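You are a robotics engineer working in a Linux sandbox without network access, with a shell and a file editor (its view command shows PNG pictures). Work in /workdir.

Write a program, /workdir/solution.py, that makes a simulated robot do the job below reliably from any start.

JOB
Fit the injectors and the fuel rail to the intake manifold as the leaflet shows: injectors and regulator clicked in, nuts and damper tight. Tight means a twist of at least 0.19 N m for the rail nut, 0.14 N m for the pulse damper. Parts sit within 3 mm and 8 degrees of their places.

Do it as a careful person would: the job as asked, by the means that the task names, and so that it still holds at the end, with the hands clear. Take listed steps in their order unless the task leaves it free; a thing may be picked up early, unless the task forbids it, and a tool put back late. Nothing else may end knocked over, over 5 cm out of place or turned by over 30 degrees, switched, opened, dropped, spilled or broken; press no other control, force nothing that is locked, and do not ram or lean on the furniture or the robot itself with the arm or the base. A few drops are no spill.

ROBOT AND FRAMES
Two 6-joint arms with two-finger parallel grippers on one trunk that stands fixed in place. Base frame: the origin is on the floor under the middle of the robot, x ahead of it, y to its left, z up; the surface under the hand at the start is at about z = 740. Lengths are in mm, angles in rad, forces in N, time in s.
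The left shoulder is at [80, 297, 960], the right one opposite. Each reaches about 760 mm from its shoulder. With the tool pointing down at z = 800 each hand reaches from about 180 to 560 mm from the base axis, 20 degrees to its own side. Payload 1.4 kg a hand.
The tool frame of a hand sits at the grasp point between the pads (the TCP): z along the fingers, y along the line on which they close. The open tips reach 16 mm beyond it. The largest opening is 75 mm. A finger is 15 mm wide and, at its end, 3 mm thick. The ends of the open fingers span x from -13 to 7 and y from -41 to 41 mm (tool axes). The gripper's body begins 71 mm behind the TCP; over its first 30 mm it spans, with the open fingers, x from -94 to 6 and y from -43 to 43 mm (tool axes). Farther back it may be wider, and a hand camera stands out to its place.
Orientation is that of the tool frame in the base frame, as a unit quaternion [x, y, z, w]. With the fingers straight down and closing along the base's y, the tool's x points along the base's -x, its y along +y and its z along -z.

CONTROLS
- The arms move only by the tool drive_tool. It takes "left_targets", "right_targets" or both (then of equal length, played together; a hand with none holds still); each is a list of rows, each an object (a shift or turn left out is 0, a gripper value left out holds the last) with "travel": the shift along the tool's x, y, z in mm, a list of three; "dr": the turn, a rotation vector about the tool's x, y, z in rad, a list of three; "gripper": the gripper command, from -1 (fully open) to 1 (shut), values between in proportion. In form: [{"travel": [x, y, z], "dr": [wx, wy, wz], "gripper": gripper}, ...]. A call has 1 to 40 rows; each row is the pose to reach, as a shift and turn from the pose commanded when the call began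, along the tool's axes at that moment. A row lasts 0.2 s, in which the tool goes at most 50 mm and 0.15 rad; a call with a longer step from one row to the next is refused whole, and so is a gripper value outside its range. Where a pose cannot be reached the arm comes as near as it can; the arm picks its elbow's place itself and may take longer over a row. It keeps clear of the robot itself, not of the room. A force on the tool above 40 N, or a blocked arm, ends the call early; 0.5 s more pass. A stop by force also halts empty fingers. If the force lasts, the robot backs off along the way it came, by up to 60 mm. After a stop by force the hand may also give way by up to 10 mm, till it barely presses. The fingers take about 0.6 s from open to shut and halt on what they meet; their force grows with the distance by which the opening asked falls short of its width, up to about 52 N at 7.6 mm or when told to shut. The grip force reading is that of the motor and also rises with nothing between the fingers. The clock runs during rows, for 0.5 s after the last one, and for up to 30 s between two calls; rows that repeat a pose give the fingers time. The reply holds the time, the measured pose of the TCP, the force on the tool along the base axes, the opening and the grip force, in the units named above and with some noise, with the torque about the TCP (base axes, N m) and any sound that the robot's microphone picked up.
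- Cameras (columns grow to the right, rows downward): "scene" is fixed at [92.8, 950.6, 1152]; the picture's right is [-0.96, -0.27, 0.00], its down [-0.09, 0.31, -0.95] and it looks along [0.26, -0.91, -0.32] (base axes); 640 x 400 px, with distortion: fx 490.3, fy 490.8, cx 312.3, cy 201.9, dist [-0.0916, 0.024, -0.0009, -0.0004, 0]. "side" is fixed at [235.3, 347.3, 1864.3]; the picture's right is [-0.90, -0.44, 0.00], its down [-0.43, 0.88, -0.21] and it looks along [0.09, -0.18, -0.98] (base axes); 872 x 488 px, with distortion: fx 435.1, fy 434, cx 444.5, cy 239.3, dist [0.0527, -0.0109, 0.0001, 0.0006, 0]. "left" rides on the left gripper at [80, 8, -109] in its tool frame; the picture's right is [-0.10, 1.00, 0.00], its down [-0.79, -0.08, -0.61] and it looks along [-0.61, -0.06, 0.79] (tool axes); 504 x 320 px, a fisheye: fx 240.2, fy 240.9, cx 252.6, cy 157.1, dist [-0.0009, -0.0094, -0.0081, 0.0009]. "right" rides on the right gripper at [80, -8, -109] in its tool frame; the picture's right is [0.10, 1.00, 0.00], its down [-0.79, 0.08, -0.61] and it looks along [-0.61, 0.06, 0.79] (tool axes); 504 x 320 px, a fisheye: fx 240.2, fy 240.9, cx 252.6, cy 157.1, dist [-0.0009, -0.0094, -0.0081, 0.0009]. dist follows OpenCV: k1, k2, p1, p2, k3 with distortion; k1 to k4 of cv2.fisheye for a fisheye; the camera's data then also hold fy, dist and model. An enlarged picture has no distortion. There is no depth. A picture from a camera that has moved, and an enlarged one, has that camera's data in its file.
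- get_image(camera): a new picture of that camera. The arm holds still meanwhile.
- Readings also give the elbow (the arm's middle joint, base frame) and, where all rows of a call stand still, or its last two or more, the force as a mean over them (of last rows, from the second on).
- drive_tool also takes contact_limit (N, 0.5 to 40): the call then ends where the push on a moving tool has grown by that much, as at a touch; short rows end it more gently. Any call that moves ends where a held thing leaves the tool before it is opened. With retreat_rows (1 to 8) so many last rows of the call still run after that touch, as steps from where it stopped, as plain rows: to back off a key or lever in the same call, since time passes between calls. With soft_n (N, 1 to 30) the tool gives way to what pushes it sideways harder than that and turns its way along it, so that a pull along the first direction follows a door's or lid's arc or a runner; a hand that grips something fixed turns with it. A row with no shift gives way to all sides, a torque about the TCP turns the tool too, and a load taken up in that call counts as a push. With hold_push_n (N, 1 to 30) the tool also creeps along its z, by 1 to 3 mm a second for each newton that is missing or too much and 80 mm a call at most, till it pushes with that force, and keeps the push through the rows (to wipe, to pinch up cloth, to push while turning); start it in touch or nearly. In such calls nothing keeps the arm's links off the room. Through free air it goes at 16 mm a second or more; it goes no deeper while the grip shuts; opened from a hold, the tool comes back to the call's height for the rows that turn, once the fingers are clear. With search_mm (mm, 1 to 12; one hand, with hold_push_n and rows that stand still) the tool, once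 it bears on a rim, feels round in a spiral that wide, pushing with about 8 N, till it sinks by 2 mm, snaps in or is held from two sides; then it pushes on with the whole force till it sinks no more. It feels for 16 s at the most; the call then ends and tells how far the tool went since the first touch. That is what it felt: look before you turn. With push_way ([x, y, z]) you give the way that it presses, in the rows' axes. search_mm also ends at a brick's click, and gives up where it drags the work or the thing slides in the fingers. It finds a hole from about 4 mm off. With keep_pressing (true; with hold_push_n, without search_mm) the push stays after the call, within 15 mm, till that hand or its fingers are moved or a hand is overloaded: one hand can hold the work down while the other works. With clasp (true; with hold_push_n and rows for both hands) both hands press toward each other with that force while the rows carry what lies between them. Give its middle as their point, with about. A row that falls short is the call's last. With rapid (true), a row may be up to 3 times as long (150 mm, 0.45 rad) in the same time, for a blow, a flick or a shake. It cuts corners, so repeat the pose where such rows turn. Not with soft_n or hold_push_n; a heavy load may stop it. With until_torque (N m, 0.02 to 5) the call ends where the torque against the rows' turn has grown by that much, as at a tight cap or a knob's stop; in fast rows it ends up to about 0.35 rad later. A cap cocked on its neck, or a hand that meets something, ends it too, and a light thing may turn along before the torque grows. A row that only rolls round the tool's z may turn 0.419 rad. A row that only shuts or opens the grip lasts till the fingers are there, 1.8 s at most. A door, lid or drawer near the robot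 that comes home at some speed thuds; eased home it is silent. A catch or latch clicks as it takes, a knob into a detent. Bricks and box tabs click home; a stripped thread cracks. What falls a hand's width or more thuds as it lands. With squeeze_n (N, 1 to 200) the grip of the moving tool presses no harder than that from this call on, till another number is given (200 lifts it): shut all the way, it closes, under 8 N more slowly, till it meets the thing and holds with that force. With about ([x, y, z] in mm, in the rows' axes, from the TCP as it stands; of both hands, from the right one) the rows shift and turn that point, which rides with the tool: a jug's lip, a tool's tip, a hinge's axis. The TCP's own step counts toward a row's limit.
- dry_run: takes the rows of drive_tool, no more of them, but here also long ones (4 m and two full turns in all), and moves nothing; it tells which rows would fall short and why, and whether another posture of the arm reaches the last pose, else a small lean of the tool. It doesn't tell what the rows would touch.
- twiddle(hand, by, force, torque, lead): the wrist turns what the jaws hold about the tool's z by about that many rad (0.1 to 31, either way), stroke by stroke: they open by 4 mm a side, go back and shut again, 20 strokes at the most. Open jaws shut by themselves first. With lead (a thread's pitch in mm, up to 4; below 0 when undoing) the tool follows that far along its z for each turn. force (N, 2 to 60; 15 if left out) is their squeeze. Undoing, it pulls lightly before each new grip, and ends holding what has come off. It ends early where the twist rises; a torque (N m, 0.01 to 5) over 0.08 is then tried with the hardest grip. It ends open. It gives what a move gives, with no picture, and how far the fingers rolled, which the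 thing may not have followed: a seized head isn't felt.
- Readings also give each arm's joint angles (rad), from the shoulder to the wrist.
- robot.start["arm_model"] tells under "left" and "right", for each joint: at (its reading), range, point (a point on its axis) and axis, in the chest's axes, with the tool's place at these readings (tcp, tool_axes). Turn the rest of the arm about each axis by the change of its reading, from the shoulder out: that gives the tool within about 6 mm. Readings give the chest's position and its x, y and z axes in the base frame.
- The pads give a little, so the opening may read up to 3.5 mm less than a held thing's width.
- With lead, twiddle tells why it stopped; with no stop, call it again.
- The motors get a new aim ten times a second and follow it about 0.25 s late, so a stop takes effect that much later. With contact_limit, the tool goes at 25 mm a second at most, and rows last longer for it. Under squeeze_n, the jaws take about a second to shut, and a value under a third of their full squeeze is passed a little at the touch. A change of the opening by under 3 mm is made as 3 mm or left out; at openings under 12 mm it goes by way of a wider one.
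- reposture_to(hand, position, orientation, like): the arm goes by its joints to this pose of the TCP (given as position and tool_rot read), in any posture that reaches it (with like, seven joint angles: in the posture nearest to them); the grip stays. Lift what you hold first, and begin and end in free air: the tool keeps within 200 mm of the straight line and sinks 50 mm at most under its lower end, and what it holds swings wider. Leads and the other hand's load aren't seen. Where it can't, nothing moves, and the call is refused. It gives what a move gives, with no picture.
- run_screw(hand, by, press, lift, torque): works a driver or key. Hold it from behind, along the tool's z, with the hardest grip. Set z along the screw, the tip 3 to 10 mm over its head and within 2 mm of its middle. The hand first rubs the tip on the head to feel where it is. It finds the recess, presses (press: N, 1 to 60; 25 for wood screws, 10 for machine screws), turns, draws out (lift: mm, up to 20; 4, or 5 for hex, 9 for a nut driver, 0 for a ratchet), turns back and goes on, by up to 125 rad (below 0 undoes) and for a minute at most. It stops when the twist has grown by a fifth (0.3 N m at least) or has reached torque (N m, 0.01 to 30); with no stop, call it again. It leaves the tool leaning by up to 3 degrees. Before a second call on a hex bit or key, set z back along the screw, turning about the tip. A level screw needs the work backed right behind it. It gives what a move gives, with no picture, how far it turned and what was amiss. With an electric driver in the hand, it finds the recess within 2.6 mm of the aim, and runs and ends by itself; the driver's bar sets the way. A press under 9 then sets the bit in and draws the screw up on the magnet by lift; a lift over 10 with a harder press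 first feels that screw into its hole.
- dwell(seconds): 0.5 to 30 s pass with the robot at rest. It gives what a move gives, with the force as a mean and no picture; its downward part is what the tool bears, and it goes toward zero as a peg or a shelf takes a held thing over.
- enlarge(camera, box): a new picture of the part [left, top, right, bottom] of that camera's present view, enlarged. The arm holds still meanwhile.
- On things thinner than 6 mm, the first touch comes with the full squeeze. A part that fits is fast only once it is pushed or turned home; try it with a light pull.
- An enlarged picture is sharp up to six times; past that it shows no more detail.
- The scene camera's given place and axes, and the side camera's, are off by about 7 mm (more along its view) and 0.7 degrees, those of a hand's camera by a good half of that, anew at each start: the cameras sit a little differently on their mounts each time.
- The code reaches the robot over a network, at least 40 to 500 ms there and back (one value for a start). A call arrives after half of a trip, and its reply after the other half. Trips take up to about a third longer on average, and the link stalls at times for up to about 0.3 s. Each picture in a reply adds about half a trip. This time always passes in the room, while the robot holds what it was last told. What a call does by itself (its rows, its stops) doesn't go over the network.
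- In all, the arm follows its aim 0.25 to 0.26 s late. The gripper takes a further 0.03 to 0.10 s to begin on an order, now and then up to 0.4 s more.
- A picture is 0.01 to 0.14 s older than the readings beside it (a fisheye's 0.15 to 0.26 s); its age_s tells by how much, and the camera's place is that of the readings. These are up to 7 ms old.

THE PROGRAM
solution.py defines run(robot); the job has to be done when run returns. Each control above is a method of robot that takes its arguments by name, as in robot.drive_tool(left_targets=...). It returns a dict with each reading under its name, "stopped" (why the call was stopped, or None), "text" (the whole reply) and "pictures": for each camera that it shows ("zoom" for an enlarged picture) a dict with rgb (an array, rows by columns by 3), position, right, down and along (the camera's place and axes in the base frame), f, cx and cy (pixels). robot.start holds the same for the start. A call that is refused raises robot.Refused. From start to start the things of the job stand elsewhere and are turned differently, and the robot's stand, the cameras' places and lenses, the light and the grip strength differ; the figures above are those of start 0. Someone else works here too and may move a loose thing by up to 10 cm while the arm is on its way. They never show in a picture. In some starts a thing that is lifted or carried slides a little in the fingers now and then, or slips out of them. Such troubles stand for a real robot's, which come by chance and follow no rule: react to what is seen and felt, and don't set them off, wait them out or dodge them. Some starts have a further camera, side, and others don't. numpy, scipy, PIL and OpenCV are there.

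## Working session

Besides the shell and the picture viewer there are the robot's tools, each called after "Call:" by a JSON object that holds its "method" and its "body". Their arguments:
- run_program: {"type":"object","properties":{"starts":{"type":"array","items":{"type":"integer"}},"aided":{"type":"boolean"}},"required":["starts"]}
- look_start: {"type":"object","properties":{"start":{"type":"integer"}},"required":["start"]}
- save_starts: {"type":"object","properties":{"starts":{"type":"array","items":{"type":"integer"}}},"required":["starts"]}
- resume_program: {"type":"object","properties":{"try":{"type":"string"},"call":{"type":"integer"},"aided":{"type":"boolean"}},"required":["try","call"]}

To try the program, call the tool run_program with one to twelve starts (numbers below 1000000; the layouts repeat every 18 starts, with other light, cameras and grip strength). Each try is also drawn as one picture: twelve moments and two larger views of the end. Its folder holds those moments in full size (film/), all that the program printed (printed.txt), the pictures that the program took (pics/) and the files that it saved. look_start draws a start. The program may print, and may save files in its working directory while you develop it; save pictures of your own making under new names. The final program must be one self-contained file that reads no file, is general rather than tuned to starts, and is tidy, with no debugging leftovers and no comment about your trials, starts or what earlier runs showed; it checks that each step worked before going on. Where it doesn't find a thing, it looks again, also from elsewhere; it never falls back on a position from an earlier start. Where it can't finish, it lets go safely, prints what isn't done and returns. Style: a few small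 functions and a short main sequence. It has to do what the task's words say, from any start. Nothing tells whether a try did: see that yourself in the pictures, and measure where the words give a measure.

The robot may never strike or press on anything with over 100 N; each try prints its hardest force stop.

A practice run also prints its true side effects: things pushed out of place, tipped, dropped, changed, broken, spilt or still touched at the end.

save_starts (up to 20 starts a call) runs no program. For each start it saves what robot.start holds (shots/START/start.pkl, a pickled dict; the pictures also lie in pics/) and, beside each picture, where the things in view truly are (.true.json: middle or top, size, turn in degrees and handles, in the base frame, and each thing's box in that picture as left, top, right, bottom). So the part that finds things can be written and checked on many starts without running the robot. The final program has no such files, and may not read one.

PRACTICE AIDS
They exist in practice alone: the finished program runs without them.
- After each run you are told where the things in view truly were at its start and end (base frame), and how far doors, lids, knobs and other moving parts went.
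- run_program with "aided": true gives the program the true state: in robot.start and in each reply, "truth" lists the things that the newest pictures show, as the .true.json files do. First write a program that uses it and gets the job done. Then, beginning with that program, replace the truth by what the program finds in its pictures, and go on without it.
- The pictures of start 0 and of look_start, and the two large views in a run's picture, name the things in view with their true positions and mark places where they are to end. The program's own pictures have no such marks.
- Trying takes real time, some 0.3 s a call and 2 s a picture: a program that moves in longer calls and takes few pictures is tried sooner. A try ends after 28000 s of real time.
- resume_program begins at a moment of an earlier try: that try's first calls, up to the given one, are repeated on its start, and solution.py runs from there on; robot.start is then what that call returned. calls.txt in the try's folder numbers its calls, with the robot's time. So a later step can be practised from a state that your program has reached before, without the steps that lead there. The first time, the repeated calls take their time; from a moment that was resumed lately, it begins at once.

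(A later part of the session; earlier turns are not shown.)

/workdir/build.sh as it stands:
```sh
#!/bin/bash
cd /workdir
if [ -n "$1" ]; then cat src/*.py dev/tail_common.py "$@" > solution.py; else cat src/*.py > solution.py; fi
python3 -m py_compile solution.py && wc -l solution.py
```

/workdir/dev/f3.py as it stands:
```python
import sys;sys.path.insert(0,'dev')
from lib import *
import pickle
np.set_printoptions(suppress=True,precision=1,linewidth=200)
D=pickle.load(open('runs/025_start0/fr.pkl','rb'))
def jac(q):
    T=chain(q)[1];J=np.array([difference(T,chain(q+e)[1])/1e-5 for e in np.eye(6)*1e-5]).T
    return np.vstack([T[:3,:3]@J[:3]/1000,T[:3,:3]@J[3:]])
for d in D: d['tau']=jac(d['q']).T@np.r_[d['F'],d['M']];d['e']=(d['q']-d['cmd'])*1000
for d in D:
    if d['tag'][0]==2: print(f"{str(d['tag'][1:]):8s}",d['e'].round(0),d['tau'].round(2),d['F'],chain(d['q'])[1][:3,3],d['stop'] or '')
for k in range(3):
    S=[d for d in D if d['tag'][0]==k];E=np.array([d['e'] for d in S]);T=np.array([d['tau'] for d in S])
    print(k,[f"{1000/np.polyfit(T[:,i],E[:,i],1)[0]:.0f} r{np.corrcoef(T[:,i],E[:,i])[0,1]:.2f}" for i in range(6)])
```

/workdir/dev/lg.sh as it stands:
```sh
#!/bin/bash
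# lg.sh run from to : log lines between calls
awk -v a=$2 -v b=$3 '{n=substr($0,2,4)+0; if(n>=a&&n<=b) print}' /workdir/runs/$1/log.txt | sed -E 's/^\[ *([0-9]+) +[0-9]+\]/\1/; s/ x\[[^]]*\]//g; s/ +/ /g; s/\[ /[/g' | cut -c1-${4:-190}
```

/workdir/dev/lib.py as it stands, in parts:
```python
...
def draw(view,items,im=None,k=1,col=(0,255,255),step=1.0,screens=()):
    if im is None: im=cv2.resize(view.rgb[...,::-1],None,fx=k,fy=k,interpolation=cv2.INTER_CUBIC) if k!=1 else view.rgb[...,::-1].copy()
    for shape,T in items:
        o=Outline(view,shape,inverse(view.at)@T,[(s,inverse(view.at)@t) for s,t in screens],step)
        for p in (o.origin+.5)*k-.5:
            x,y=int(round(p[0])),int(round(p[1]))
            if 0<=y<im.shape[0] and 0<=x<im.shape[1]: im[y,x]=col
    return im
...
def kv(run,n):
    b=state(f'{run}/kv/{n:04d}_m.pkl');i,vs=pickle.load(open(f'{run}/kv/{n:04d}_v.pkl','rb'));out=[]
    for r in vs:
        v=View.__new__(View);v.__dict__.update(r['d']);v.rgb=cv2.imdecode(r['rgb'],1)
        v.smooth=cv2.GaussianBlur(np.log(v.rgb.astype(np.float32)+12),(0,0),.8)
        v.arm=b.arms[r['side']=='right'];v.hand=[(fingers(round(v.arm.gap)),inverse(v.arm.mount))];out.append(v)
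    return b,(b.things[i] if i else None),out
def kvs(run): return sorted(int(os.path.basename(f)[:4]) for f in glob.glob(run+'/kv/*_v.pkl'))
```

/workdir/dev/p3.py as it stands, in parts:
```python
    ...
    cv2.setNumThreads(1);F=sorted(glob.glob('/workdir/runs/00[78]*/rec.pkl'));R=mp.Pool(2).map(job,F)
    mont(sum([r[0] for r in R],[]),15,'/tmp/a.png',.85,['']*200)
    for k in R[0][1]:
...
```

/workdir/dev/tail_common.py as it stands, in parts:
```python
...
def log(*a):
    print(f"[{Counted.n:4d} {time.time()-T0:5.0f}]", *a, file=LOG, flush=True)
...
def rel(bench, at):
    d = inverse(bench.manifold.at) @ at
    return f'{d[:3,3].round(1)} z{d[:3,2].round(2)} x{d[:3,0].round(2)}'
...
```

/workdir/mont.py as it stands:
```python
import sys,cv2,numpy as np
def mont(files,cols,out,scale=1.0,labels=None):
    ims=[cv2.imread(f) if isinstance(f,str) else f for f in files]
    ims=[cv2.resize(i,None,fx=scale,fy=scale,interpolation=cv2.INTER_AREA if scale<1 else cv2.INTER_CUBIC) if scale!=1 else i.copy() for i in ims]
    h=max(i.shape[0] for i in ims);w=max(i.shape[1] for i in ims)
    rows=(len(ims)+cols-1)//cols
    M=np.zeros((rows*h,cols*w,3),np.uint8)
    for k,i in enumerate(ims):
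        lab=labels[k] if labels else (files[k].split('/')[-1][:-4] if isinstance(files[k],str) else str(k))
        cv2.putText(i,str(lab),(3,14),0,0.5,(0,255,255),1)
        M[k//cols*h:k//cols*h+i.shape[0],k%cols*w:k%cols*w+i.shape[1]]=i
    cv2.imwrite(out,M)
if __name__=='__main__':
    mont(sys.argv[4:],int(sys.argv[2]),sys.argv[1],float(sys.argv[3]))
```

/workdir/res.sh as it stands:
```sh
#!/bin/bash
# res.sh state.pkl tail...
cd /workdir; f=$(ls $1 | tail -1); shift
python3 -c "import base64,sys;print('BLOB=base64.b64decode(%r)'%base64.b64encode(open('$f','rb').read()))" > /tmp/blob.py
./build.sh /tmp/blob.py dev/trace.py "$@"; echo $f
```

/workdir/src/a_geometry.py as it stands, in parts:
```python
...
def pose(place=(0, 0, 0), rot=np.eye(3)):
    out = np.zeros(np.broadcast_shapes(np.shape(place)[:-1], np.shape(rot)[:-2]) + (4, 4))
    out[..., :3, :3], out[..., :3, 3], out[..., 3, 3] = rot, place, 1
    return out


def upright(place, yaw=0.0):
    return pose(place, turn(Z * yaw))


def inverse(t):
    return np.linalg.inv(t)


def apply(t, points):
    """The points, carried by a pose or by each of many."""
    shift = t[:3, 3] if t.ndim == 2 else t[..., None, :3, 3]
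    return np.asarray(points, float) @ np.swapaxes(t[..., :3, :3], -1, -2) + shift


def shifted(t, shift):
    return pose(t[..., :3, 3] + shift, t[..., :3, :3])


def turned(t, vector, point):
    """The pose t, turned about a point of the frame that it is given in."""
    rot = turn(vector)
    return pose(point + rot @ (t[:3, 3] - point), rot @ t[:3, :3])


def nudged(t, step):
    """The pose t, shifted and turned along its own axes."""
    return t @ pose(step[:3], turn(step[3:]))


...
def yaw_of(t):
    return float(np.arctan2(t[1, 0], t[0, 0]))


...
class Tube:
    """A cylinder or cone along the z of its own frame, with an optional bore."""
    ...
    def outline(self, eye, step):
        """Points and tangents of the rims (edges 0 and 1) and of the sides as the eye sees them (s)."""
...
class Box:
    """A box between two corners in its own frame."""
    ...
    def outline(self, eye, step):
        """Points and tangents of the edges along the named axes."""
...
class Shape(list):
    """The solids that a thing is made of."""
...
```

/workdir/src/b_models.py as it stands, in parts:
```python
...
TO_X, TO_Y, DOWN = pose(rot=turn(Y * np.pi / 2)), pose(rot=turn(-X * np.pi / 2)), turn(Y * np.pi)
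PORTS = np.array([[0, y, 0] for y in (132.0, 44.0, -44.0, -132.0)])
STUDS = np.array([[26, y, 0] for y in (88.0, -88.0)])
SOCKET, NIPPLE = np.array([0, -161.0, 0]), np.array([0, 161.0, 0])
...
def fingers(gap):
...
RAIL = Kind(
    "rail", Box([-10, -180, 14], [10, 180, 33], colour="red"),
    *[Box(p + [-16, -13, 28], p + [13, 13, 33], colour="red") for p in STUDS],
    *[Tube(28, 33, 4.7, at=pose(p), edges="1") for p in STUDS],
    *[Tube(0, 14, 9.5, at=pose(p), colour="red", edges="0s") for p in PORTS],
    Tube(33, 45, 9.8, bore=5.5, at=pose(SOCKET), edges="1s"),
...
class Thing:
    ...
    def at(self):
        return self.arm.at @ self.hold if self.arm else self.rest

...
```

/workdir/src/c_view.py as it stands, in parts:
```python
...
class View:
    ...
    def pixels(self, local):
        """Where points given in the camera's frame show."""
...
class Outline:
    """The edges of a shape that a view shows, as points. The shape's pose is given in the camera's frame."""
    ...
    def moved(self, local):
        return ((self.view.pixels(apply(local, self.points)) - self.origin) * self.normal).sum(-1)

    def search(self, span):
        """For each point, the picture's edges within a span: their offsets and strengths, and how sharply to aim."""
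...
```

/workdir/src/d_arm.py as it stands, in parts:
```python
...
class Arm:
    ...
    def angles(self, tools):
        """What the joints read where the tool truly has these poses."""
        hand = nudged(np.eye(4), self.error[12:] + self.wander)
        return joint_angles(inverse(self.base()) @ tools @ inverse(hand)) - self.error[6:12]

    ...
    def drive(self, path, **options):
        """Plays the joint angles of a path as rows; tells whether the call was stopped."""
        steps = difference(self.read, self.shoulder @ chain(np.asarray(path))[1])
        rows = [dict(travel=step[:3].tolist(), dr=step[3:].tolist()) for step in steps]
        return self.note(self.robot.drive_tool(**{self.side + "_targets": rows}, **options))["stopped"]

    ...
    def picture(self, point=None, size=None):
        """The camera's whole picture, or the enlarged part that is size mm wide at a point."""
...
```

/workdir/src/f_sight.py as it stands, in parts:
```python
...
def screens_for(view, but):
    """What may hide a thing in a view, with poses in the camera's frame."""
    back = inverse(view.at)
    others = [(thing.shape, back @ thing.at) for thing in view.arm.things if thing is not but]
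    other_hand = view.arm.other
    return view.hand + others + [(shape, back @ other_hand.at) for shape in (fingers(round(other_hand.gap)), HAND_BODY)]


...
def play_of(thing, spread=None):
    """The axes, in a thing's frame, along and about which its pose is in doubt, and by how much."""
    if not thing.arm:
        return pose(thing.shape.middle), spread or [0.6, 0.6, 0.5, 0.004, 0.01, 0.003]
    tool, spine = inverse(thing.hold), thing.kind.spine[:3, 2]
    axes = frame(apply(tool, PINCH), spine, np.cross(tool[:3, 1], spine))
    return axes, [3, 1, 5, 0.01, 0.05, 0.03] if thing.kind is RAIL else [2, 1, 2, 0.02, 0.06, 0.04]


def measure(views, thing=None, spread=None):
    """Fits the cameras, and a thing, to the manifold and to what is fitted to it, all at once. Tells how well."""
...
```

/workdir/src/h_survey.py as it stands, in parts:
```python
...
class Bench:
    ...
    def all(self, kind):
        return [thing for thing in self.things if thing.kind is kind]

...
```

```bash
cd /workdir && ls runs/032_start3/ov | awk '$1>"1160" && $1<"1500"' | tr '\n' ' '; python3 mont.py /tmp/m.png 3 1 runs/032_start3/ov/1187_m[12].jpg runs/032_start3/ov/1169_m1.jpg runs/032_start3/ov/1364_m[12].jpg runs/032_start3/ov/1497_m1.jpg
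```

```text
1162_m2.jpg 1162_m3.jpg 1169_m2.jpg 1169_m3.jpg 1187_m2.jpg 1187_m3.jpg 1199_look.jpg 1207_look.jpg 1215_hold0.jpg 1215_hold1.jpg 1224_m2.jpg 1224_m3.jpg 1235_m2.jpg 1235_m3.jpg 1243_m2.jpg 1243_m3.jpg 1254_m2.jpg 1254_m3.jpg 1265_m2.jpg 1265_m3.jpg 1276_m2.jpg 1276_m3.jpg 1289_m2.jpg 1289_m3.jpg 1301_look.jpg 1306_look.jpg 1315_hold0.jpg 1315_hold1.jpg 1324_m2.jpg 1324_m3.jpg 1332_m2.jpg 1332_m3.jpg 1341_m2.jpg 1341_m3.jpg 1350_m2.jpg 1350_m3.jpg 1364_m0.jpg 1364_m1.jpg 1364_m2.jpg 1364_m3.jpg 1364_m4.jpg 1370_look.jpg 1373_look.jpg 1378_hold0.jpg 1386_m1.jpg 1386_m3.jpg 1397_m1.jpg 1397_m3.jpg 1409_m1.jpg 1432_m1.jpg 1455_m1.jpg 1497_m1.jpg 1497_m3.jpg [ WARN:0@0.006] global loadsave.cpp:275 findDecoder imread_('runs/032_start3/ov/1169_m1.jpg'): can't open/read file: check file path/integrity
Traceback (most recent call last):
  File "/workdir/mont.py", line 14, in <module>
    mont(sys.argv[4:],int(sys.argv[2]),sys.argv[1],float(sys.argv[3]))
    ~~~~^^^^^^^^^^^^^^^^^^^^^^^^^^^^^^^^^^^^^^^^^^^^^^^^^^^^^^^^^^^^^^
  File "/workdir/mont.py", line 4, in mont
    ims=[cv2.resize(i,None,fx=scale,fy=scale,interpolation=cv2.INTER_AREA if scale<1 else cv2.INTER_CUBIC) if scale!=1 else i.copy() for i in ims]
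                                                                                                                            ^^^^^^
AttributeError: 'NoneType' object has no attribute 'copy'
```

View /tmp/m.png

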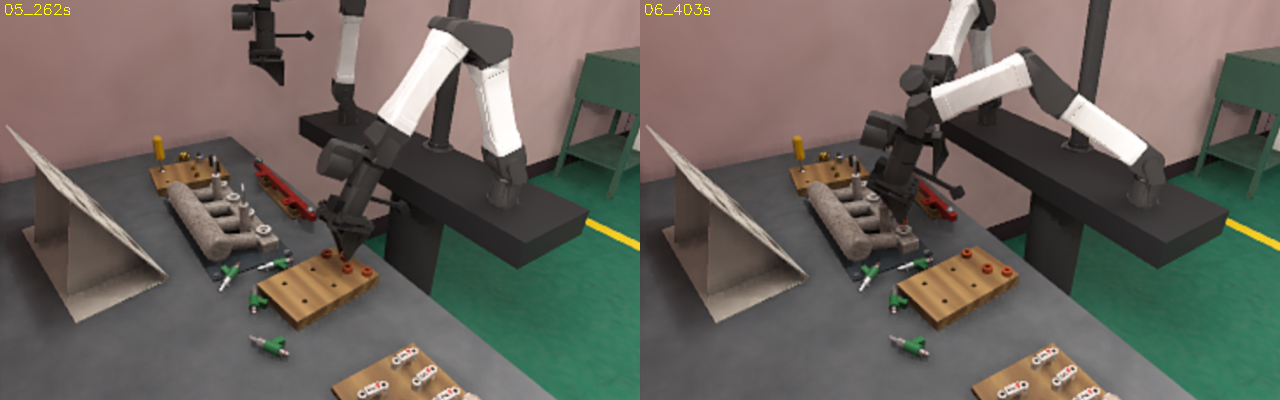

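```bash
cd /workdir && python3 mont.py /tmp/m.png 3 1 runs/032_start3/ov/1169_m[23].jpg runs/032_start3/ov/1187_m[23].jpg runs/032_start3/ov/1364_m[34].jpg
```

```text
(no output)
```

View /tmp/m.png

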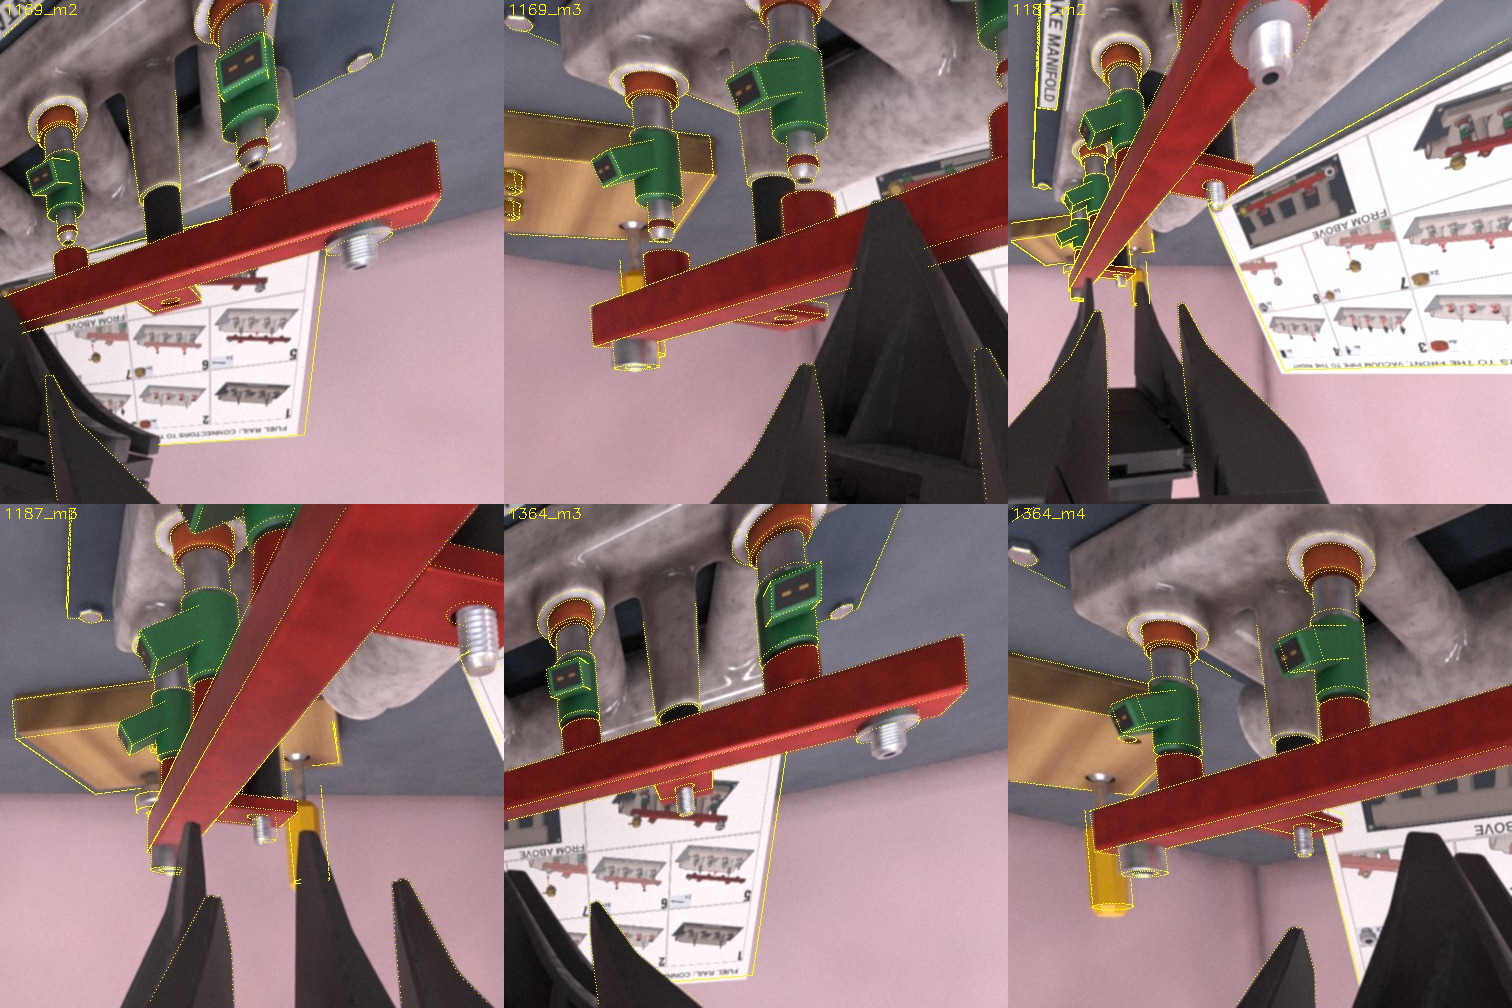

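```bash
cd /workdir && ls runs/032_start3/st | tail -22 | tr '\n' ' '; cat > dev/r1.py <<'E'
def T(b):
    tr=b.arms[0].robot.truth
    return ' '.join(f"{t['name'][5:8]}{t['centre']}{t['yaw']:.0f}/{t['tilt']}".replace('.0','').replace(' ','') for t in tr if t['name'] in('fuel rail','fuel injector'))
def body(b):
    a=b.arms[1];t=a.load
    a.other.picture();log(T(b))
    for i in range(24):
        a.drive([a.angles(shifted(a.at,-Z*1.0))]*2)
        log(i,'F',a.force,'M',a.moment,'gap',a.gap,rel(b,t.at)[:44])
        if i%3==2 or 'heard' in a.reply['text']:
            a.other.picture();log('     ',T(b))
E
./res.sh 'runs/032_start3/st/1169*' dev/r1.py
```

```text
0980_injector.pkl 1033_lined.pkl 1046_spacer.pkl 1089_lined.pkl 1102_spacer.pkl 1169_lined.pkl 1187_trouble.pkl 1276_lined.pkl 1289_trouble.pkl 1350_lined.pkl 1364_rail.pkl 1397_lined.pkl 1497_nut.pkl 1515_trouble.pkl 1527_trouble.pkl 1531_trouble.pkl 1535_trouble.pkl 1539_trouble.pkl 1543_trouble.pkl 1547_trouble.pkl 1551_trouble.pkl 1556_end.pkl 2133 solution.py
runs/032_start3/st/1169_lined.pkl
```

Call:
{"method": "resume_program", "body": {"try": "runs/032_start3", "call": 1169, "aided": true}}

```text
start 3: the program ran to its end; ended at 1480 s after 36 calls; force stops 1, the hardest at 42 N; side effects: fr rail is still touched; picture: runs/033_start3/film.png
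truly, at the start (base frame, mm): injector seal middle [292.0, 249.0, 772.0], turned -90.0 degrees; injector seal middle [315.0, 217.0, 772.0], turned -90.0 degrees; injector seal middle [291.0, 185.0, 772.0], turned -90.0 degrees; injector seal middle [315.0, 153.0, 772.0], turned -90.0 degrees; rail spacer middle [393.0, -436.0, 783.0], turned -67.0 degrees; rail spacer middle [412.0, -482.0, 783.0], turned -67.0 degrees; fuel rail middle [316.0, -67.0, 777.0], turned -92.0 degrees; fuel injector middle [606.0, 303.0, 749.0], turned -21.0 degrees; fuel injector middle [443.0, 336.0, 749.0], turned -158.0 degrees; fuel injector middle [538.0, 180.0, 749.0], turned 179.0 degrees; fuel injector middle [437.0, 109.0, 753.0], turned 69.0 degrees; rail nut middle [448.0, -413.0, 771.0], turned -67.0 degrees; rail nut middle [468.0, -459.0, 771.0], turned -67.0 degrees; pressure regulator middle [283.0, -328.0, 758.0], turned 69.0 degrees; pulse damper middle [457.0, -510.0, 781.0], turned -67.0 degrees; rail rest middle [302.0, -66.0, 754.0], turned -92.0 degrees
truly, at the end (base frame, mm): injector seal middle [425.0, -232.0, 790.0], turned 177.0 degrees; injector seal middle [425.0, -56.0, 789.0], turned 118.0 degrees; injector seal middle [425.0, -144.0, 789.0], turned 50.0 degrees; injector seal middle [425.0, 32.0, 790.0], turned -11.0 degrees; rail spacer middle [452.0, -188.0, 855.0], turned 14.0 degrees; rail spacer middle [451.0, -11.0, 855.0], turned -7.0 degrees; fuel rail middle [439.0, -100.0, 876.0], turned -90.0 degrees; fuel injector middle [417.0, 32.0, 816.0], turned -90.0 degrees; fuel injector middle [417.0, -232.0, 816.0], turned -89.0 degrees; fuel injector middle [416.0, -56.0, 816.0], turned -91.0 degrees; fuel injector middle [416.0, -144.0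, 816.0], turned -89.0 degrees; rail nut middle [448.0, -413.0, 771.0], turned -67.0 degrees; rail nut middle [468.0, -459.0, 771.0], turned -67.0 degrees; pressure regulator middle [283.0, -328.0, 758.0], turned 69.0 degrees; pulse damper middle [457.0, -510.0, 781.0], turned -67.0 degrees; rail rest middle [302.0, -66.0, 754.0], turned -92.0 degrees
```

```bash
cd /workdir; dev/lg.sh 033_start3 0 9999 200
```

```text
1170 rai[439,-99,888]-90/3 inj[416,32,816]-90/0 inj[416,-232,816]-89/0 inj[416,-56,816]-91/0 inj[416,-144,816]-89/0
1171 0 F [1.1 0.4 -2.5] M [0. 0.01 0.02] gap 20.0 [-0.4 -0.6 122.5] z[0. 0. 1.] x[1. -0. -0
1172 1 F [1.3 0. -3. ] M [-0.02 0.04 0. ] gap 20.0 [-0.7 -0.8 121.3] z[0.01 0. 1. ] x[1. 
1173 2 F [0.9 0.9 -2.7] M [-0.02 0.02 0. ] gap 20.0 [-0.6 -0.5 120.5] z[0. -0. 1.] x[1. -0.
1174 rai[438,-100,886]-90/3 inj[416,32,816]-90/0 inj[416,-232,816]-89/0 inj[416,-56,816]-91/0 inj[416,-144,816]-89/0
1175 3 F [0.5 -0.2 -1.2] M [-0.04 -0.01 0.02] gap 20.0 [-0.6 -0.2 120.1] z[0. -0. 1.] x[1. -0.
1176 4 F [1.3 0.8 -2.6] M [0. 0.01 -0.01] gap 20.0 [-0.9 -0.8 118.8] z[0. -0. 1.] x[1. -0.
1177 5 F [0.3 0.4 -1.5] M [-0.03 -0.01 0.05] gap 20.0 [-0.9 -0.5 118.6] z[0. -0. 1.] x[1. -0.
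1178 rai[438,-100,884]-90/3 inj[416,32,816]-90/0 inj[416,-232,816]-89/0 inj[416,-56,816]-91/0 inj[416,-144,816]-89/0
1179 6 F [0.6 0.8 -0.7] M [0.05 0.04 -0.02] gap 20.0 [0.3 -0. 117.4] z[-0. -0.01 1. ] x[
1180 7 F [0.4 -0.1 -0.6] M [0.07 0.04 -0.03] gap 20.0 [0.6 0. 116.9] z[-0. -0. 1.] x[1. -0.
1181 8 F [-0.1 0. -2. ] M [0.04 0.05 0. ] gap 20.0 [1. 0.1 115.2] z[-0. -0. 1.] x[1. -0.
1182 rai[439,-99,881]-90/4 inj[416,32,816]-90/0 inj[416,-232,816]-89/0 inj[416,-56,816]-91/0 inj[416,-144,816]-89/0
1183 9 F [-0.1 -0.8 -3. ] M [0. 0.02 -0.02] gap 20.0 [0.9 -0. 114.5] z[-0. -0. 1.] x[1. -0.
1184 10 F [0.2 0.9 -2.4] M [-0.04 0.01 -0.01] gap 20.0 [1.1 -0.1 113.9] z[-0. -0. 1.] x[1. -0.
1185 11 F [1.8 0.8 -1.2] M [-0.25 0.11 0. ] gap 20.0 [0.6 -0.5 111.9] z[-0. -0. 1.] x[1. -
1186 rai[439,-99,877]-90/4 inj[416,32,816]-90/0 inj[416,-232,816]-89/0 inj[416,-56,816]-91/0 inj[416,-144,816]-89/0
1187 12 F [1.9 -0.2 0. ] M [-0.26 0.13 0. ] gap 20.0 [0.9 -0.9 111.6] z[-0. -0. 1.] x[1. -
1188 !! drive_tool None {} ['heard: pop, pop, pop', 'stops so far: 1, the hardest at 42 N']
1188 13 F [3. 0.1 1.1] M [0.28 0.13 0.03] gap 20.0 [0.8 -0.3 111. ] z[-0. -0. 1.] x[1. -
1189 rai[439,-99,877]-90/4 inj[416,32,816]-90/0 inj[417,-232,816]-89/1 inj[416,-56,816]-91/0 inj[416,-144,816]-89/0
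1190 !! drive_tool None {} ['heard: snap', 'stops so far: 1, the hardest at 42 N']
1190 14 F [-0.4 0. 2.7] M [-0.16 0.62 0.07] gap 20.0 [0.8 -0.4 110.8] z[-0. -0. 1.] x[1. -
1191 rai[439,-99,877]-90/4 inj[416,32,816]-90/0 inj[417,-232,816]-89/1 inj[416,-56,816]-91/0 inj[416,-144,816]-89/0
1192 15 F [1.8 -0.2 4.5] M [-0.18 0.49 0.04] gap 20.0 [0.8 -0.5 110.6] z[-0. -0. 1.] x[1. -
1193 16 F [2.9 1. 8.2] M [-0.17 0.43 0.04] gap 20.0 [0.6 -1. 110.2] z[-0. -0. 1.] x[1. -
1194 17 F [3.2 2.6 10.5] M [-0.28 0.57 -0.01] gap 20.0 [0.6 -1.2 109.9] z[-0. -0. 1.] x[1. -
1195 rai[439,-100,877]-90/4 inj[416,32,816]-90/0 inj[417,-232,816]-89/1 inj[416,-56,816]-91/0 inj[416,-144,816]-89/0
1196 !! drive_tool None {} ['heard: pop', 'stops so far: 1, the hardest at 42 N']
1196 18 F [2.5 0.9 9.3] M [-0.33 0.59 0.09] gap 20.0 [0.6 -0.9 109.8] z[-0. -0. 1.] x[1. -
1197 rai[439,-100,877]-90/4 inj[416,32,816]-90/0 inj[417,-232,816]-89/1 inj[417,-56,816]-91/0 inj[416,-144,816]-89/0
1198 !! drive_tool None {} ['heard: snap', 'stops so far: 1, the hardest at 42 N']
1198 19 F [3. 0.9 12.2] M [-0.2 0.69 0.1 ] gap 20.0 [0.9 -0.9 109.3] z[-0. -0. 1.] x[1. -
1199 rai[439,-100,876]-90/4 inj[417,32,816]-90/1 inj[417,-232,816]-89/0 inj[416,-56,816]-91/0 inj[416,-144,816]-89/0
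1200 20 F [2.2 0.2 13. ] M [-0.18 0.79 0.08] gap 20.0 [0.7 -0.5 109. ] z[-0. -0.01 1. ] x[
1201 rai[439,-100,876]-90/4 inj[417,32,816]-90/1 inj[417,-232,816]-89/0 inj[416,-56,816]-91/0 inj[416,-144,816]-89/0
1202 21 F [2.7 1.4 15.9] M [-0.28 0.8 0.05] gap 20.0 [0.8 -0.9 108.8] z[-0.01 -0. 1. ] x[
1203 22 F [2.2 0.8 17.4] M [-0.2 0.8 0.07] gap 20.0 [0.8 -1.1 108.7] z[-0.01 -0. 1. ] x[
1204 23 F [0.1 -1.1 16.5] M [-0.14 0.76 0.09] gap 20.0 [0.5 -0.6 108.5] z[-0.01 -0. 1. ] x[
1205 rai[439,-100,876]-90/4 inj[417,32,816]-90/1 inj[417,-232,816]-89/0 inj[416,-56,816]-91/0 inj[416,-144,816]-89/0
```

```bash
cd /workdir && cat > /tmp/t.py <<'E'
import sys;sys.path.insert(0,'dev')
from lib import *
import lib
for n in (1133,1142,1151,1162,1169,1276,1350):
    b,t,vs=kv('runs/032_start3',n);a=t.arm
    def roll(): return np.degrees(np.arcsin(t.hold[1,2]))
    r0=roll();q=measure(vs,t);r1=roll()
    print(n,f'roll in hand {r0:.1f} -> {r1:.1f} q {q:.2f} world',lib.rel(b,t.at)[:42],'tool y z-comp',np.degrees(a.at[2,1]).round(1),a.at[:3,1].round(2))
b,t,vs=kv('runs/032_start3',1169);measure(vs,t)
axes,_=play_of(t);t.hold=t.hold@nudged(axes,[0,0,0,0,0,-np.arcsin(t.hold[1,2])*np.sign(-t.hold[1,0])])@inverse(axes);print(t.hold[1,2])
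src=open('src/f_sight.py').read().replace('0.01, 0.05, 0.03]','0.01, 0.05, 0.002]');exec(src,lib.__dict__)
print(lib.measure(vs,t),lib.rel(b,t.at))
ims=[draw(v,[(t.shape,t.at)],k=1.5 if v.model!='fisheye' else 2.4,screens=[(fingers(20),t.arm.at)]) for v in vs]
print([i.shape for i in ims],[v.arm.side for v in vs])
cv2.imwrite('/tmp/a.png',ims[0]);cv2.imwrite('/tmp/m.png',np.hstack(ims[2:4]))
E
python3 /tmp/t.py
```

```text
1133 roll in hand -0.2 -> -1.4 q 0.58 world [  1.3  -4.6 141.4] z[0.02 0.03 1.  ] x[ 1 tool y z-comp -0.4 [-1.   -0.03 -0.01]
1142 roll in hand -1.5 -> -1.9 q 0.54 world [ -0.    0.2 128.2] z[ 0.02 -0.    1.  ] x tool y z-comp -0.6 [-1.   -0.01 -0.01]
1151 roll in hand -1.8 -> -2.1 q 0.57 world [  1.1   0.4 123. ] z[ 0.01 -0.    1.  ] x tool y z-comp -1.6 [-1.   -0.02 -0.03]
1162 roll in hand -2.1 -> -2.3 q 0.58 world [  0.9  -0.9 121.3] z[0.01 0.   1.  ] x[ 1 tool y z-comp -1.9 [-1.   -0.02 -0.03]
1169 roll in hand -2.3 -> -2.2 q 0.58 world [  1.1   0.  122.5] z[0. 0. 1.] x[ 1. -0.  tool y z-comp -2.0 [-1.   -0.02 -0.03]
1276 roll in hand 0.0 -> 0.1 q 0.59 world [  0.7   0.2 122.6] z[ 0.01 -0.    1.  ] x tool y z-comp 0.5 [-1.   -0.01  0.01]
1350 roll in hand -0.9 -> -0.8 q 0.55 world [  0.9  -0.3 123.8] z[ 0.02 -0.    1.  ] x tool y z-comp 0.5 [-1.   -0.01  0.01]
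-0.07600198499225529
0.5732551944686134 [  0.2   0.2 122.5] z[0.03 0.   1.  ] x[ 1.   -0.   -0.03]
[(768, 1210, 3), (768, 1210, 3), (756, 756, 3), (756, 756, 3)] ['right', 'left', 'left', 'left']
```

View /tmp/m.png

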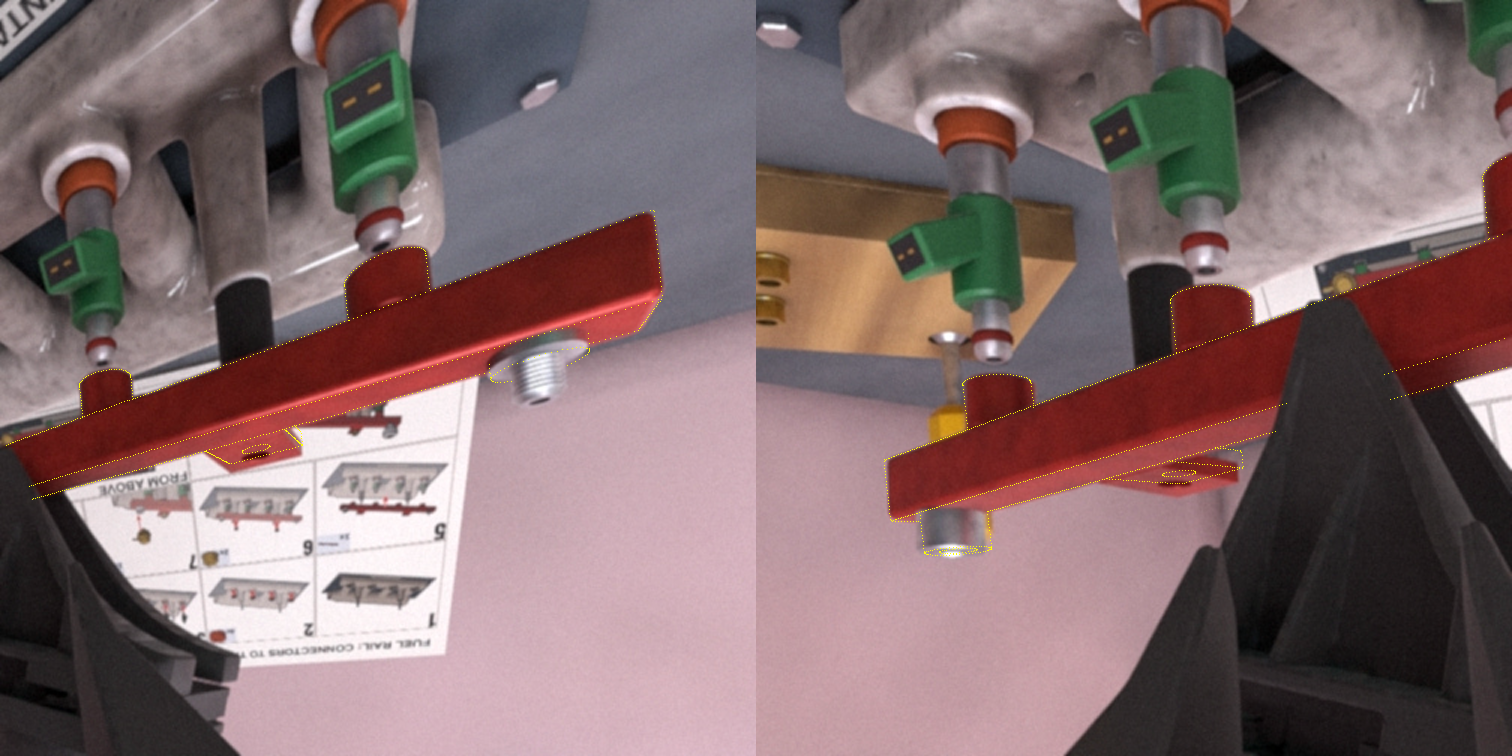

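View /tmp/a.png

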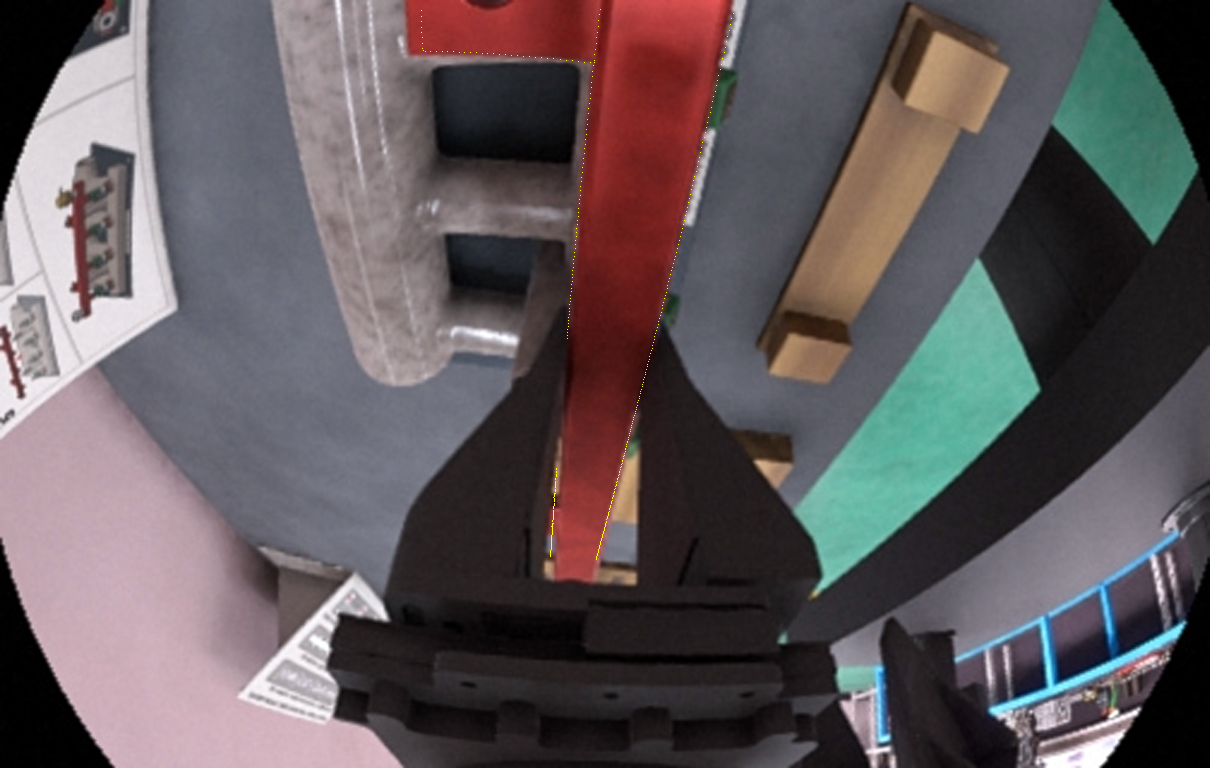

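```bash
cd /workdir && for r in runs/02[3-9]* runs/030*; do echo $r $(ls $r/kv 2>/dev/null | grep -c _v); done; cat dev/f4.py | head -50; cat > /tmp/t.py <<'E'
import sys;sys.path.insert(0,'dev')
from lib import *
import lib
ims=[]
for run,n in (('032_start3',1386),('032_start3',1455),('032_start3',1497)):
    b,t,vs=kv('runs/'+run,n);print(measure(vs,t));r=b.all(RAIL)[0];print(lib.rel(b,r.at))
    ims+=[draw(v,[(r.shape,r.at)],screens=[(fingers(round(a.gap)),a.at) for a in b.arms]) for v in vs if v.model!='fisheye']
ims+=[0*ims[0]]*(6-len(ims))
cv2.imwrite('/tmp/m.png',np.vstack([np.hstack(ims[:3]),np.hstack(ims[3:6])]))
E
python3 /tmp/t.py
```

```text
runs/023_start0 0
runs/024_start0 0
runs/025_start0 0
runs/026_start0 0
runs/027_start0 5
runs/028_start0 0
runs/029_start0 7
runs/030_start0 0
exec(open('dev/f3.py').read().replace('025','026').split('for d in D:\n')[0])
for k in range(2):
  for j in (3,4,0):
    S=[d for d in D if d['tag'][:3]==(k,'j',j)];E=np.array([d['e'] for d in S]);T=np.array([d['tau'] for d in S])
    print(k,j,f"K {1000*np.polyfit(E[:,j],T[:,j],1)[0]:.1f} r{np.corrcoef(T[:,j],E[:,j])[0,1]:.2f}",E[:,j].round(0),T[:,j].round(1))
for d in D:
    if d['tag'][:3]==(1,'j',3): print(d['tag'][3],d['e'].round(0),d['F'],chain(d['q'])[1][:3,3],d['stop'] or '')
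0.5574773776043226
[  1.    0.8 101.7] z[-0.03  0.    1.  ] x[ 1.   -0.    0.03]
0.6425060967120334
[  0.7   0.9 101.1] z[-0.02 -0.    1.  ] x[ 1.   -0.01  0.02]
0.5288415868494354
[  1.3   1.3 102. ] z[-0.04  0.    1.  ] x[ 1.   -0.    0.04]
```

View /tmp/m.png

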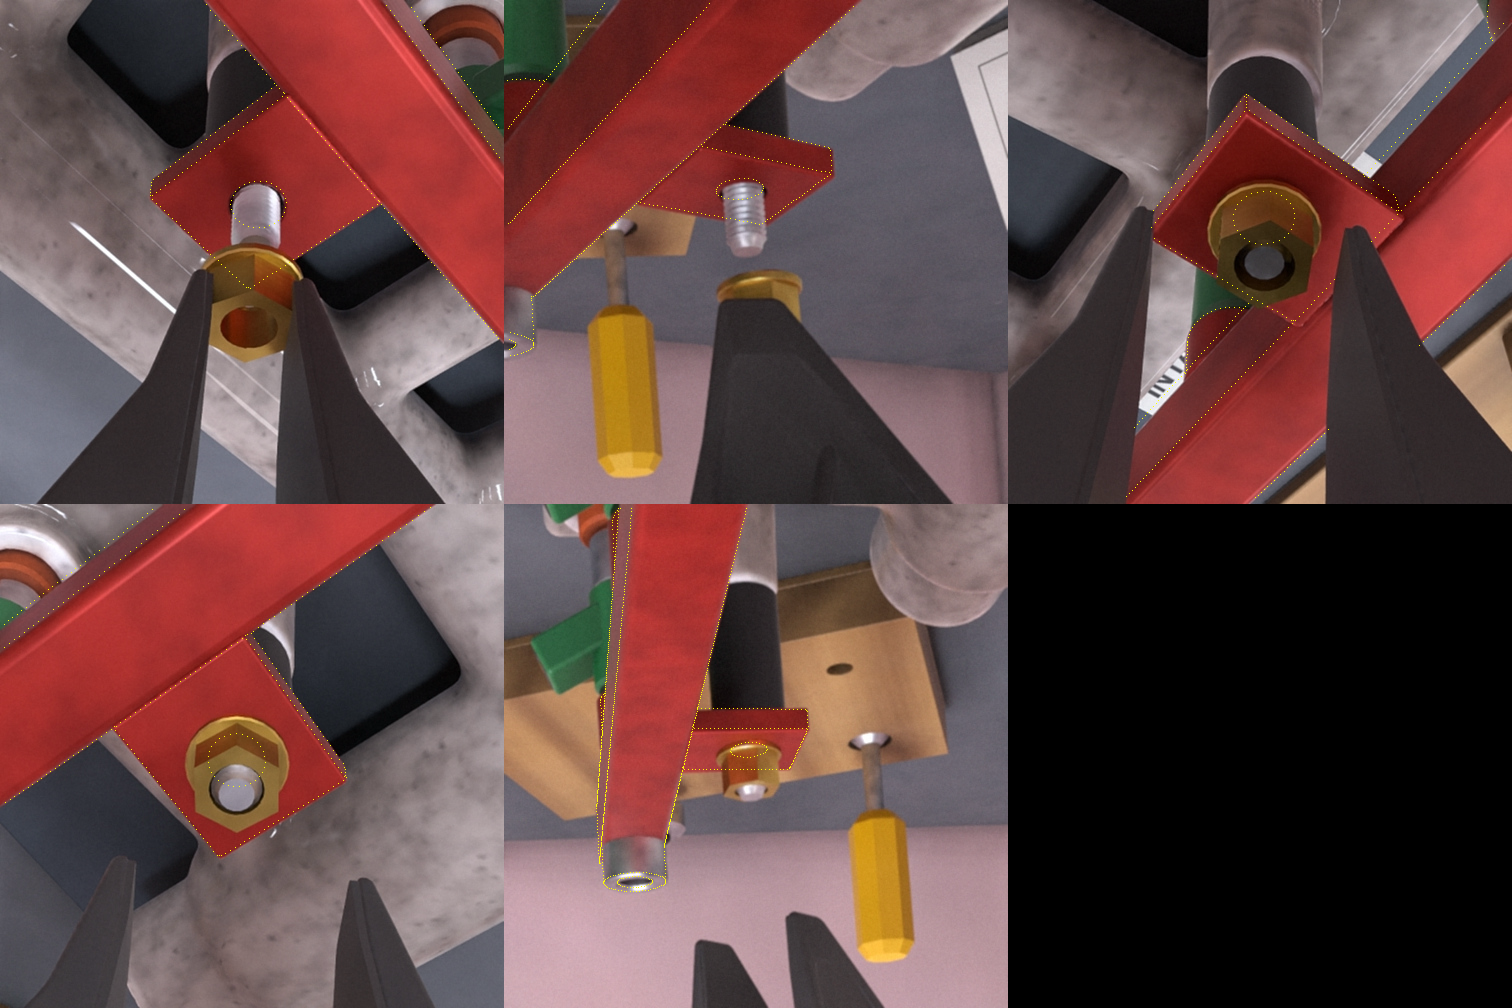

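```bash
cd /workdir && cat > dev/k4.py <<'E'
import sys;sys.path.insert(0,'dev')
from lib import *
import lib
def rail(p):
    z0,z1,w,r,e0,e1,ex,ew,c0,cr,L,s1,n1=p
    body=[Box([-w,-L,z0+r],[w,L,z1-r],colour='red',edges='z'),Box([-w+r,-L,z0],[w-r,L,z1],colour='red',edges='x')]
    body+=[Tube(-L,L,r,at=pose([x,0,z])@TO_Y,colour='red',edges='s') for x in (r-w,w-r) for z in (z0+r,z1-r)]
    return Shape(*body,*[Box(q+[-16,-ew,e0],q+[ex,ew,e1],colour='red') for q in STUDS],*[Tube(e0,e1,4.7,at=pose(q),edges='1') for q in STUDS],
     *[Tube(c0,14,cr,at=pose(q),colour='red',edges='0s') for q in PORTS],Tube(33,s1,9.8,bore=5.5,at=pose(SOCKET),edges='1s'),
     Tube(33,n1,9,at=pose(NIPPLE),edges='1s'),Tube(37.5,47,4.7,at=pose(NIPPLE),edges=''))
P0=np.array([14,33.5,10,1.5,28,33,13,13,0,9.5,180,45,37.5]);N='z0 z1 w r e0 e1 ex ew c0 cr L s1 n1'.split()
if __name__=='__main__':
    D=[]
    for run,ns,roll in (('027_start0',None,0),('029_start0',None,0),('032_start3',(1169,),-3.2),('032_start3',(1187,),-5),('032_start3',(1289,),-6)):
        for n in ns or kvs('runs/'+run)[:4]:
            b,t,vs=kv('runs/'+run,n);q=measure(vs,t,None if t.arm else [2,2,3,.1,.1,.05]);r=b.all(RAIL)[0]
            if len({v.arm for v in vs})<2: continue
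            at=r.at if roll else upright(r.at[:3,3],yaw_of(r.at))
            if roll: at=turned(at,Y*(np.radians(roll)-at[0,2]),r.at[:3,3]+Z*24)
            D.append((b,r,at,[(v,screens_for(v,r)) for v in vs if v.model!='fisheye' or r.arm is v.arm]))
    print(len(D))
    p=P0.copy();off=np.zeros((len(D),5))
    def pos(d,o): return nudged(d[2]@pose(Z*24),[o[0],o[1],o[2],o[3],0,o[4]])@pose(-Z*24)
    for it,span in enumerate((2.5,2,1.5,1.2,1.2,1.2)):
        H=np.diag(1/np.r_[[1.5]*len(p),np.tile([1,1,1,.005,.005],len(D))]**2);H[8,8]=100;g=-H@np.r_[p-P0,off.ravel()];S=[]
        shapes=[rail(p+e*.05) for e in np.eye(len(p))];sh=rail(p)
        for k,d in enumerate(D):
            for v,scr in d[3]:
                loc=inverse(v.at)@pos(d,off[k]);o=Outline(v,sh,loc,scr,1.5)
                if not len(o.points): continue
                def allp(s): return np.vstack([x.outline(o.eye,1.5)[0] for x in s])
                base=allp(sh);from scipy.spatial import cKDTree
                J=np.zeros((len(o.points),len(g)))
                for i,s in enumerate(shapes):
                    a=allp(s);a=a[cKDTree(a).query(o.points)[1]];dv=a-o.points;dv-=o.tangents*(dv*o.tangents).sum(1)[:,None]
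                    J[:,i]=((v.pixels(apply(loc,o.points+dv))-o.origin)*o.normal).sum(1)/.05
                for i,e in enumerate(np.eye(5)*1e-3): J[:,len(p)+5*k+i]=o.moved(inverse(v.at)@pos(d,off[k]+e))*1e3
                ofs,st,sharp=o.search(span);share=st*np.exp(-.5*(ofs/(1.5*sharp[:,None]))**2);sure=share.sum(1)/(share.sum(1)+.15)
                w=.5*sure/(sharp**2+(.2*o.scale)**2);H+=J.T@(J*w[:,None]);g+=J.T@(w*(share*ofs).sum(1)/(share.sum(1)+1e-9));S.append(sure)
        x=np.linalg.solve(H,g)*1.3;p+=x[:len(p)];off+=x[len(p):].reshape(-1,5);p[3]=max(p[3],.5)
        print(dict(zip(N,p.round(2).tolist())),np.concatenate(S).mean().round(3))
    for k,d in enumerate(D): print(lib.rel(d[0],pos(d,off[k]))[:45])
E
OMP_NUM_THREADS=1 python3 dev/k4.py
```

```text
11
{'z0': 14.64, 'z1': 33.8, 'w': 9.78, 'r': 1.34, 'e0': 28.66, 'e1': 33.77, 'ex': 13.27, 'ew': 12.96, 'c0': -0.05, 'cr': 9.53, 'L': 180.13, 's1': 45.2, 'n1': 37.31} 0.749
{'z0': 14.67, 'z1': 33.84, 'w': 9.65, 'r': 1.13, 'e0': 28.61, 'e1': 33.92, 'ex': 13.28, 'ew': 12.96, 'c0': -0.04, 'cr': 9.55, 'L': 180.14, 's1': 45.11, 'n1': 37.12} 0.764
{'z0': 14.66, 'z1': 33.8, 'w': 9.61, 'r': 1.03, 'e0': 28.57, 'e1': 33.92, 'ex': 13.22, 'ew': 13.0, 'c0': -0.03, 'cr': 9.61, 'L': 180.13, 's1': 45.04, 'n1': 37.1} 0.761
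{'z0': 14.63, 'z1': 33.73, 'w': 9.62, 'r': 1.0, 'e0': 28.5, 'e1': 33.89, 'ex': 13.2, 'ew': 12.99, 'c0': -0.03, 'cr': 9.67, 'L': 180.11, 's1': 45.0, 'n1': 37.07} 0.751
{'z0': 14.63, 'z1': 33.7, 'w': 9.61, 'r': 0.99, 'e0': 28.49, 'e1': 33.88, 'ex': 13.19, 'ew': 12.98, 'c0': -0.02, 'cr': 9.69, 'L': 180.1, 's1': 44.99, 'n1': 37.07} 0.75
{'z0': 14.62, 'z1': 33.69, 'w': 9.61, 'r': 0.98, 'e0': 28.49, 'e1': 33.88, 'ex': 13.18, 'ew': 12.98, 'c0': -0.02, 'cr': 9.69, 'L': 180.09, 's1': 44.98, 'n1': 37.07} 0.75
[  0.8   0.8 102.6] z[0. 0. 1.] x[ 1.  0. -0.
[  0.7   0.8 102.6] z[0. 0. 1.] x[ 1.  0. -0.
[  1.2   1.  102.3] z[0. 0. 1.] x[ 1.  0. -0.
[  1.    0.7 102.7] z[0. 0. 1.] x[ 1. -0. -0.
[  1.5  -0.5 103. ] z[ 0. -0.  1.] x[1. 0. 0.
[  1.4  -0.5 103. ] z[-0.  0.  1.] x[ 1.  0. 
[  1.7  -0.6 103.1] z[ 0. -0.  1.] x[1. 0. 0.
[  2.2  -0.7 102.6] z[ 0. -0.  1.] x[1.   0.0
[  2.7  -0.2 121.9] z[-0.06  0.    1.  ] x[ 1
[ -0.3   0.1 102.1] z[-0.09 -0.    1.  ] x[1.
[  2.3  -0.1 101.3] z[-0.1   0.01  0.99] x[ 0
```

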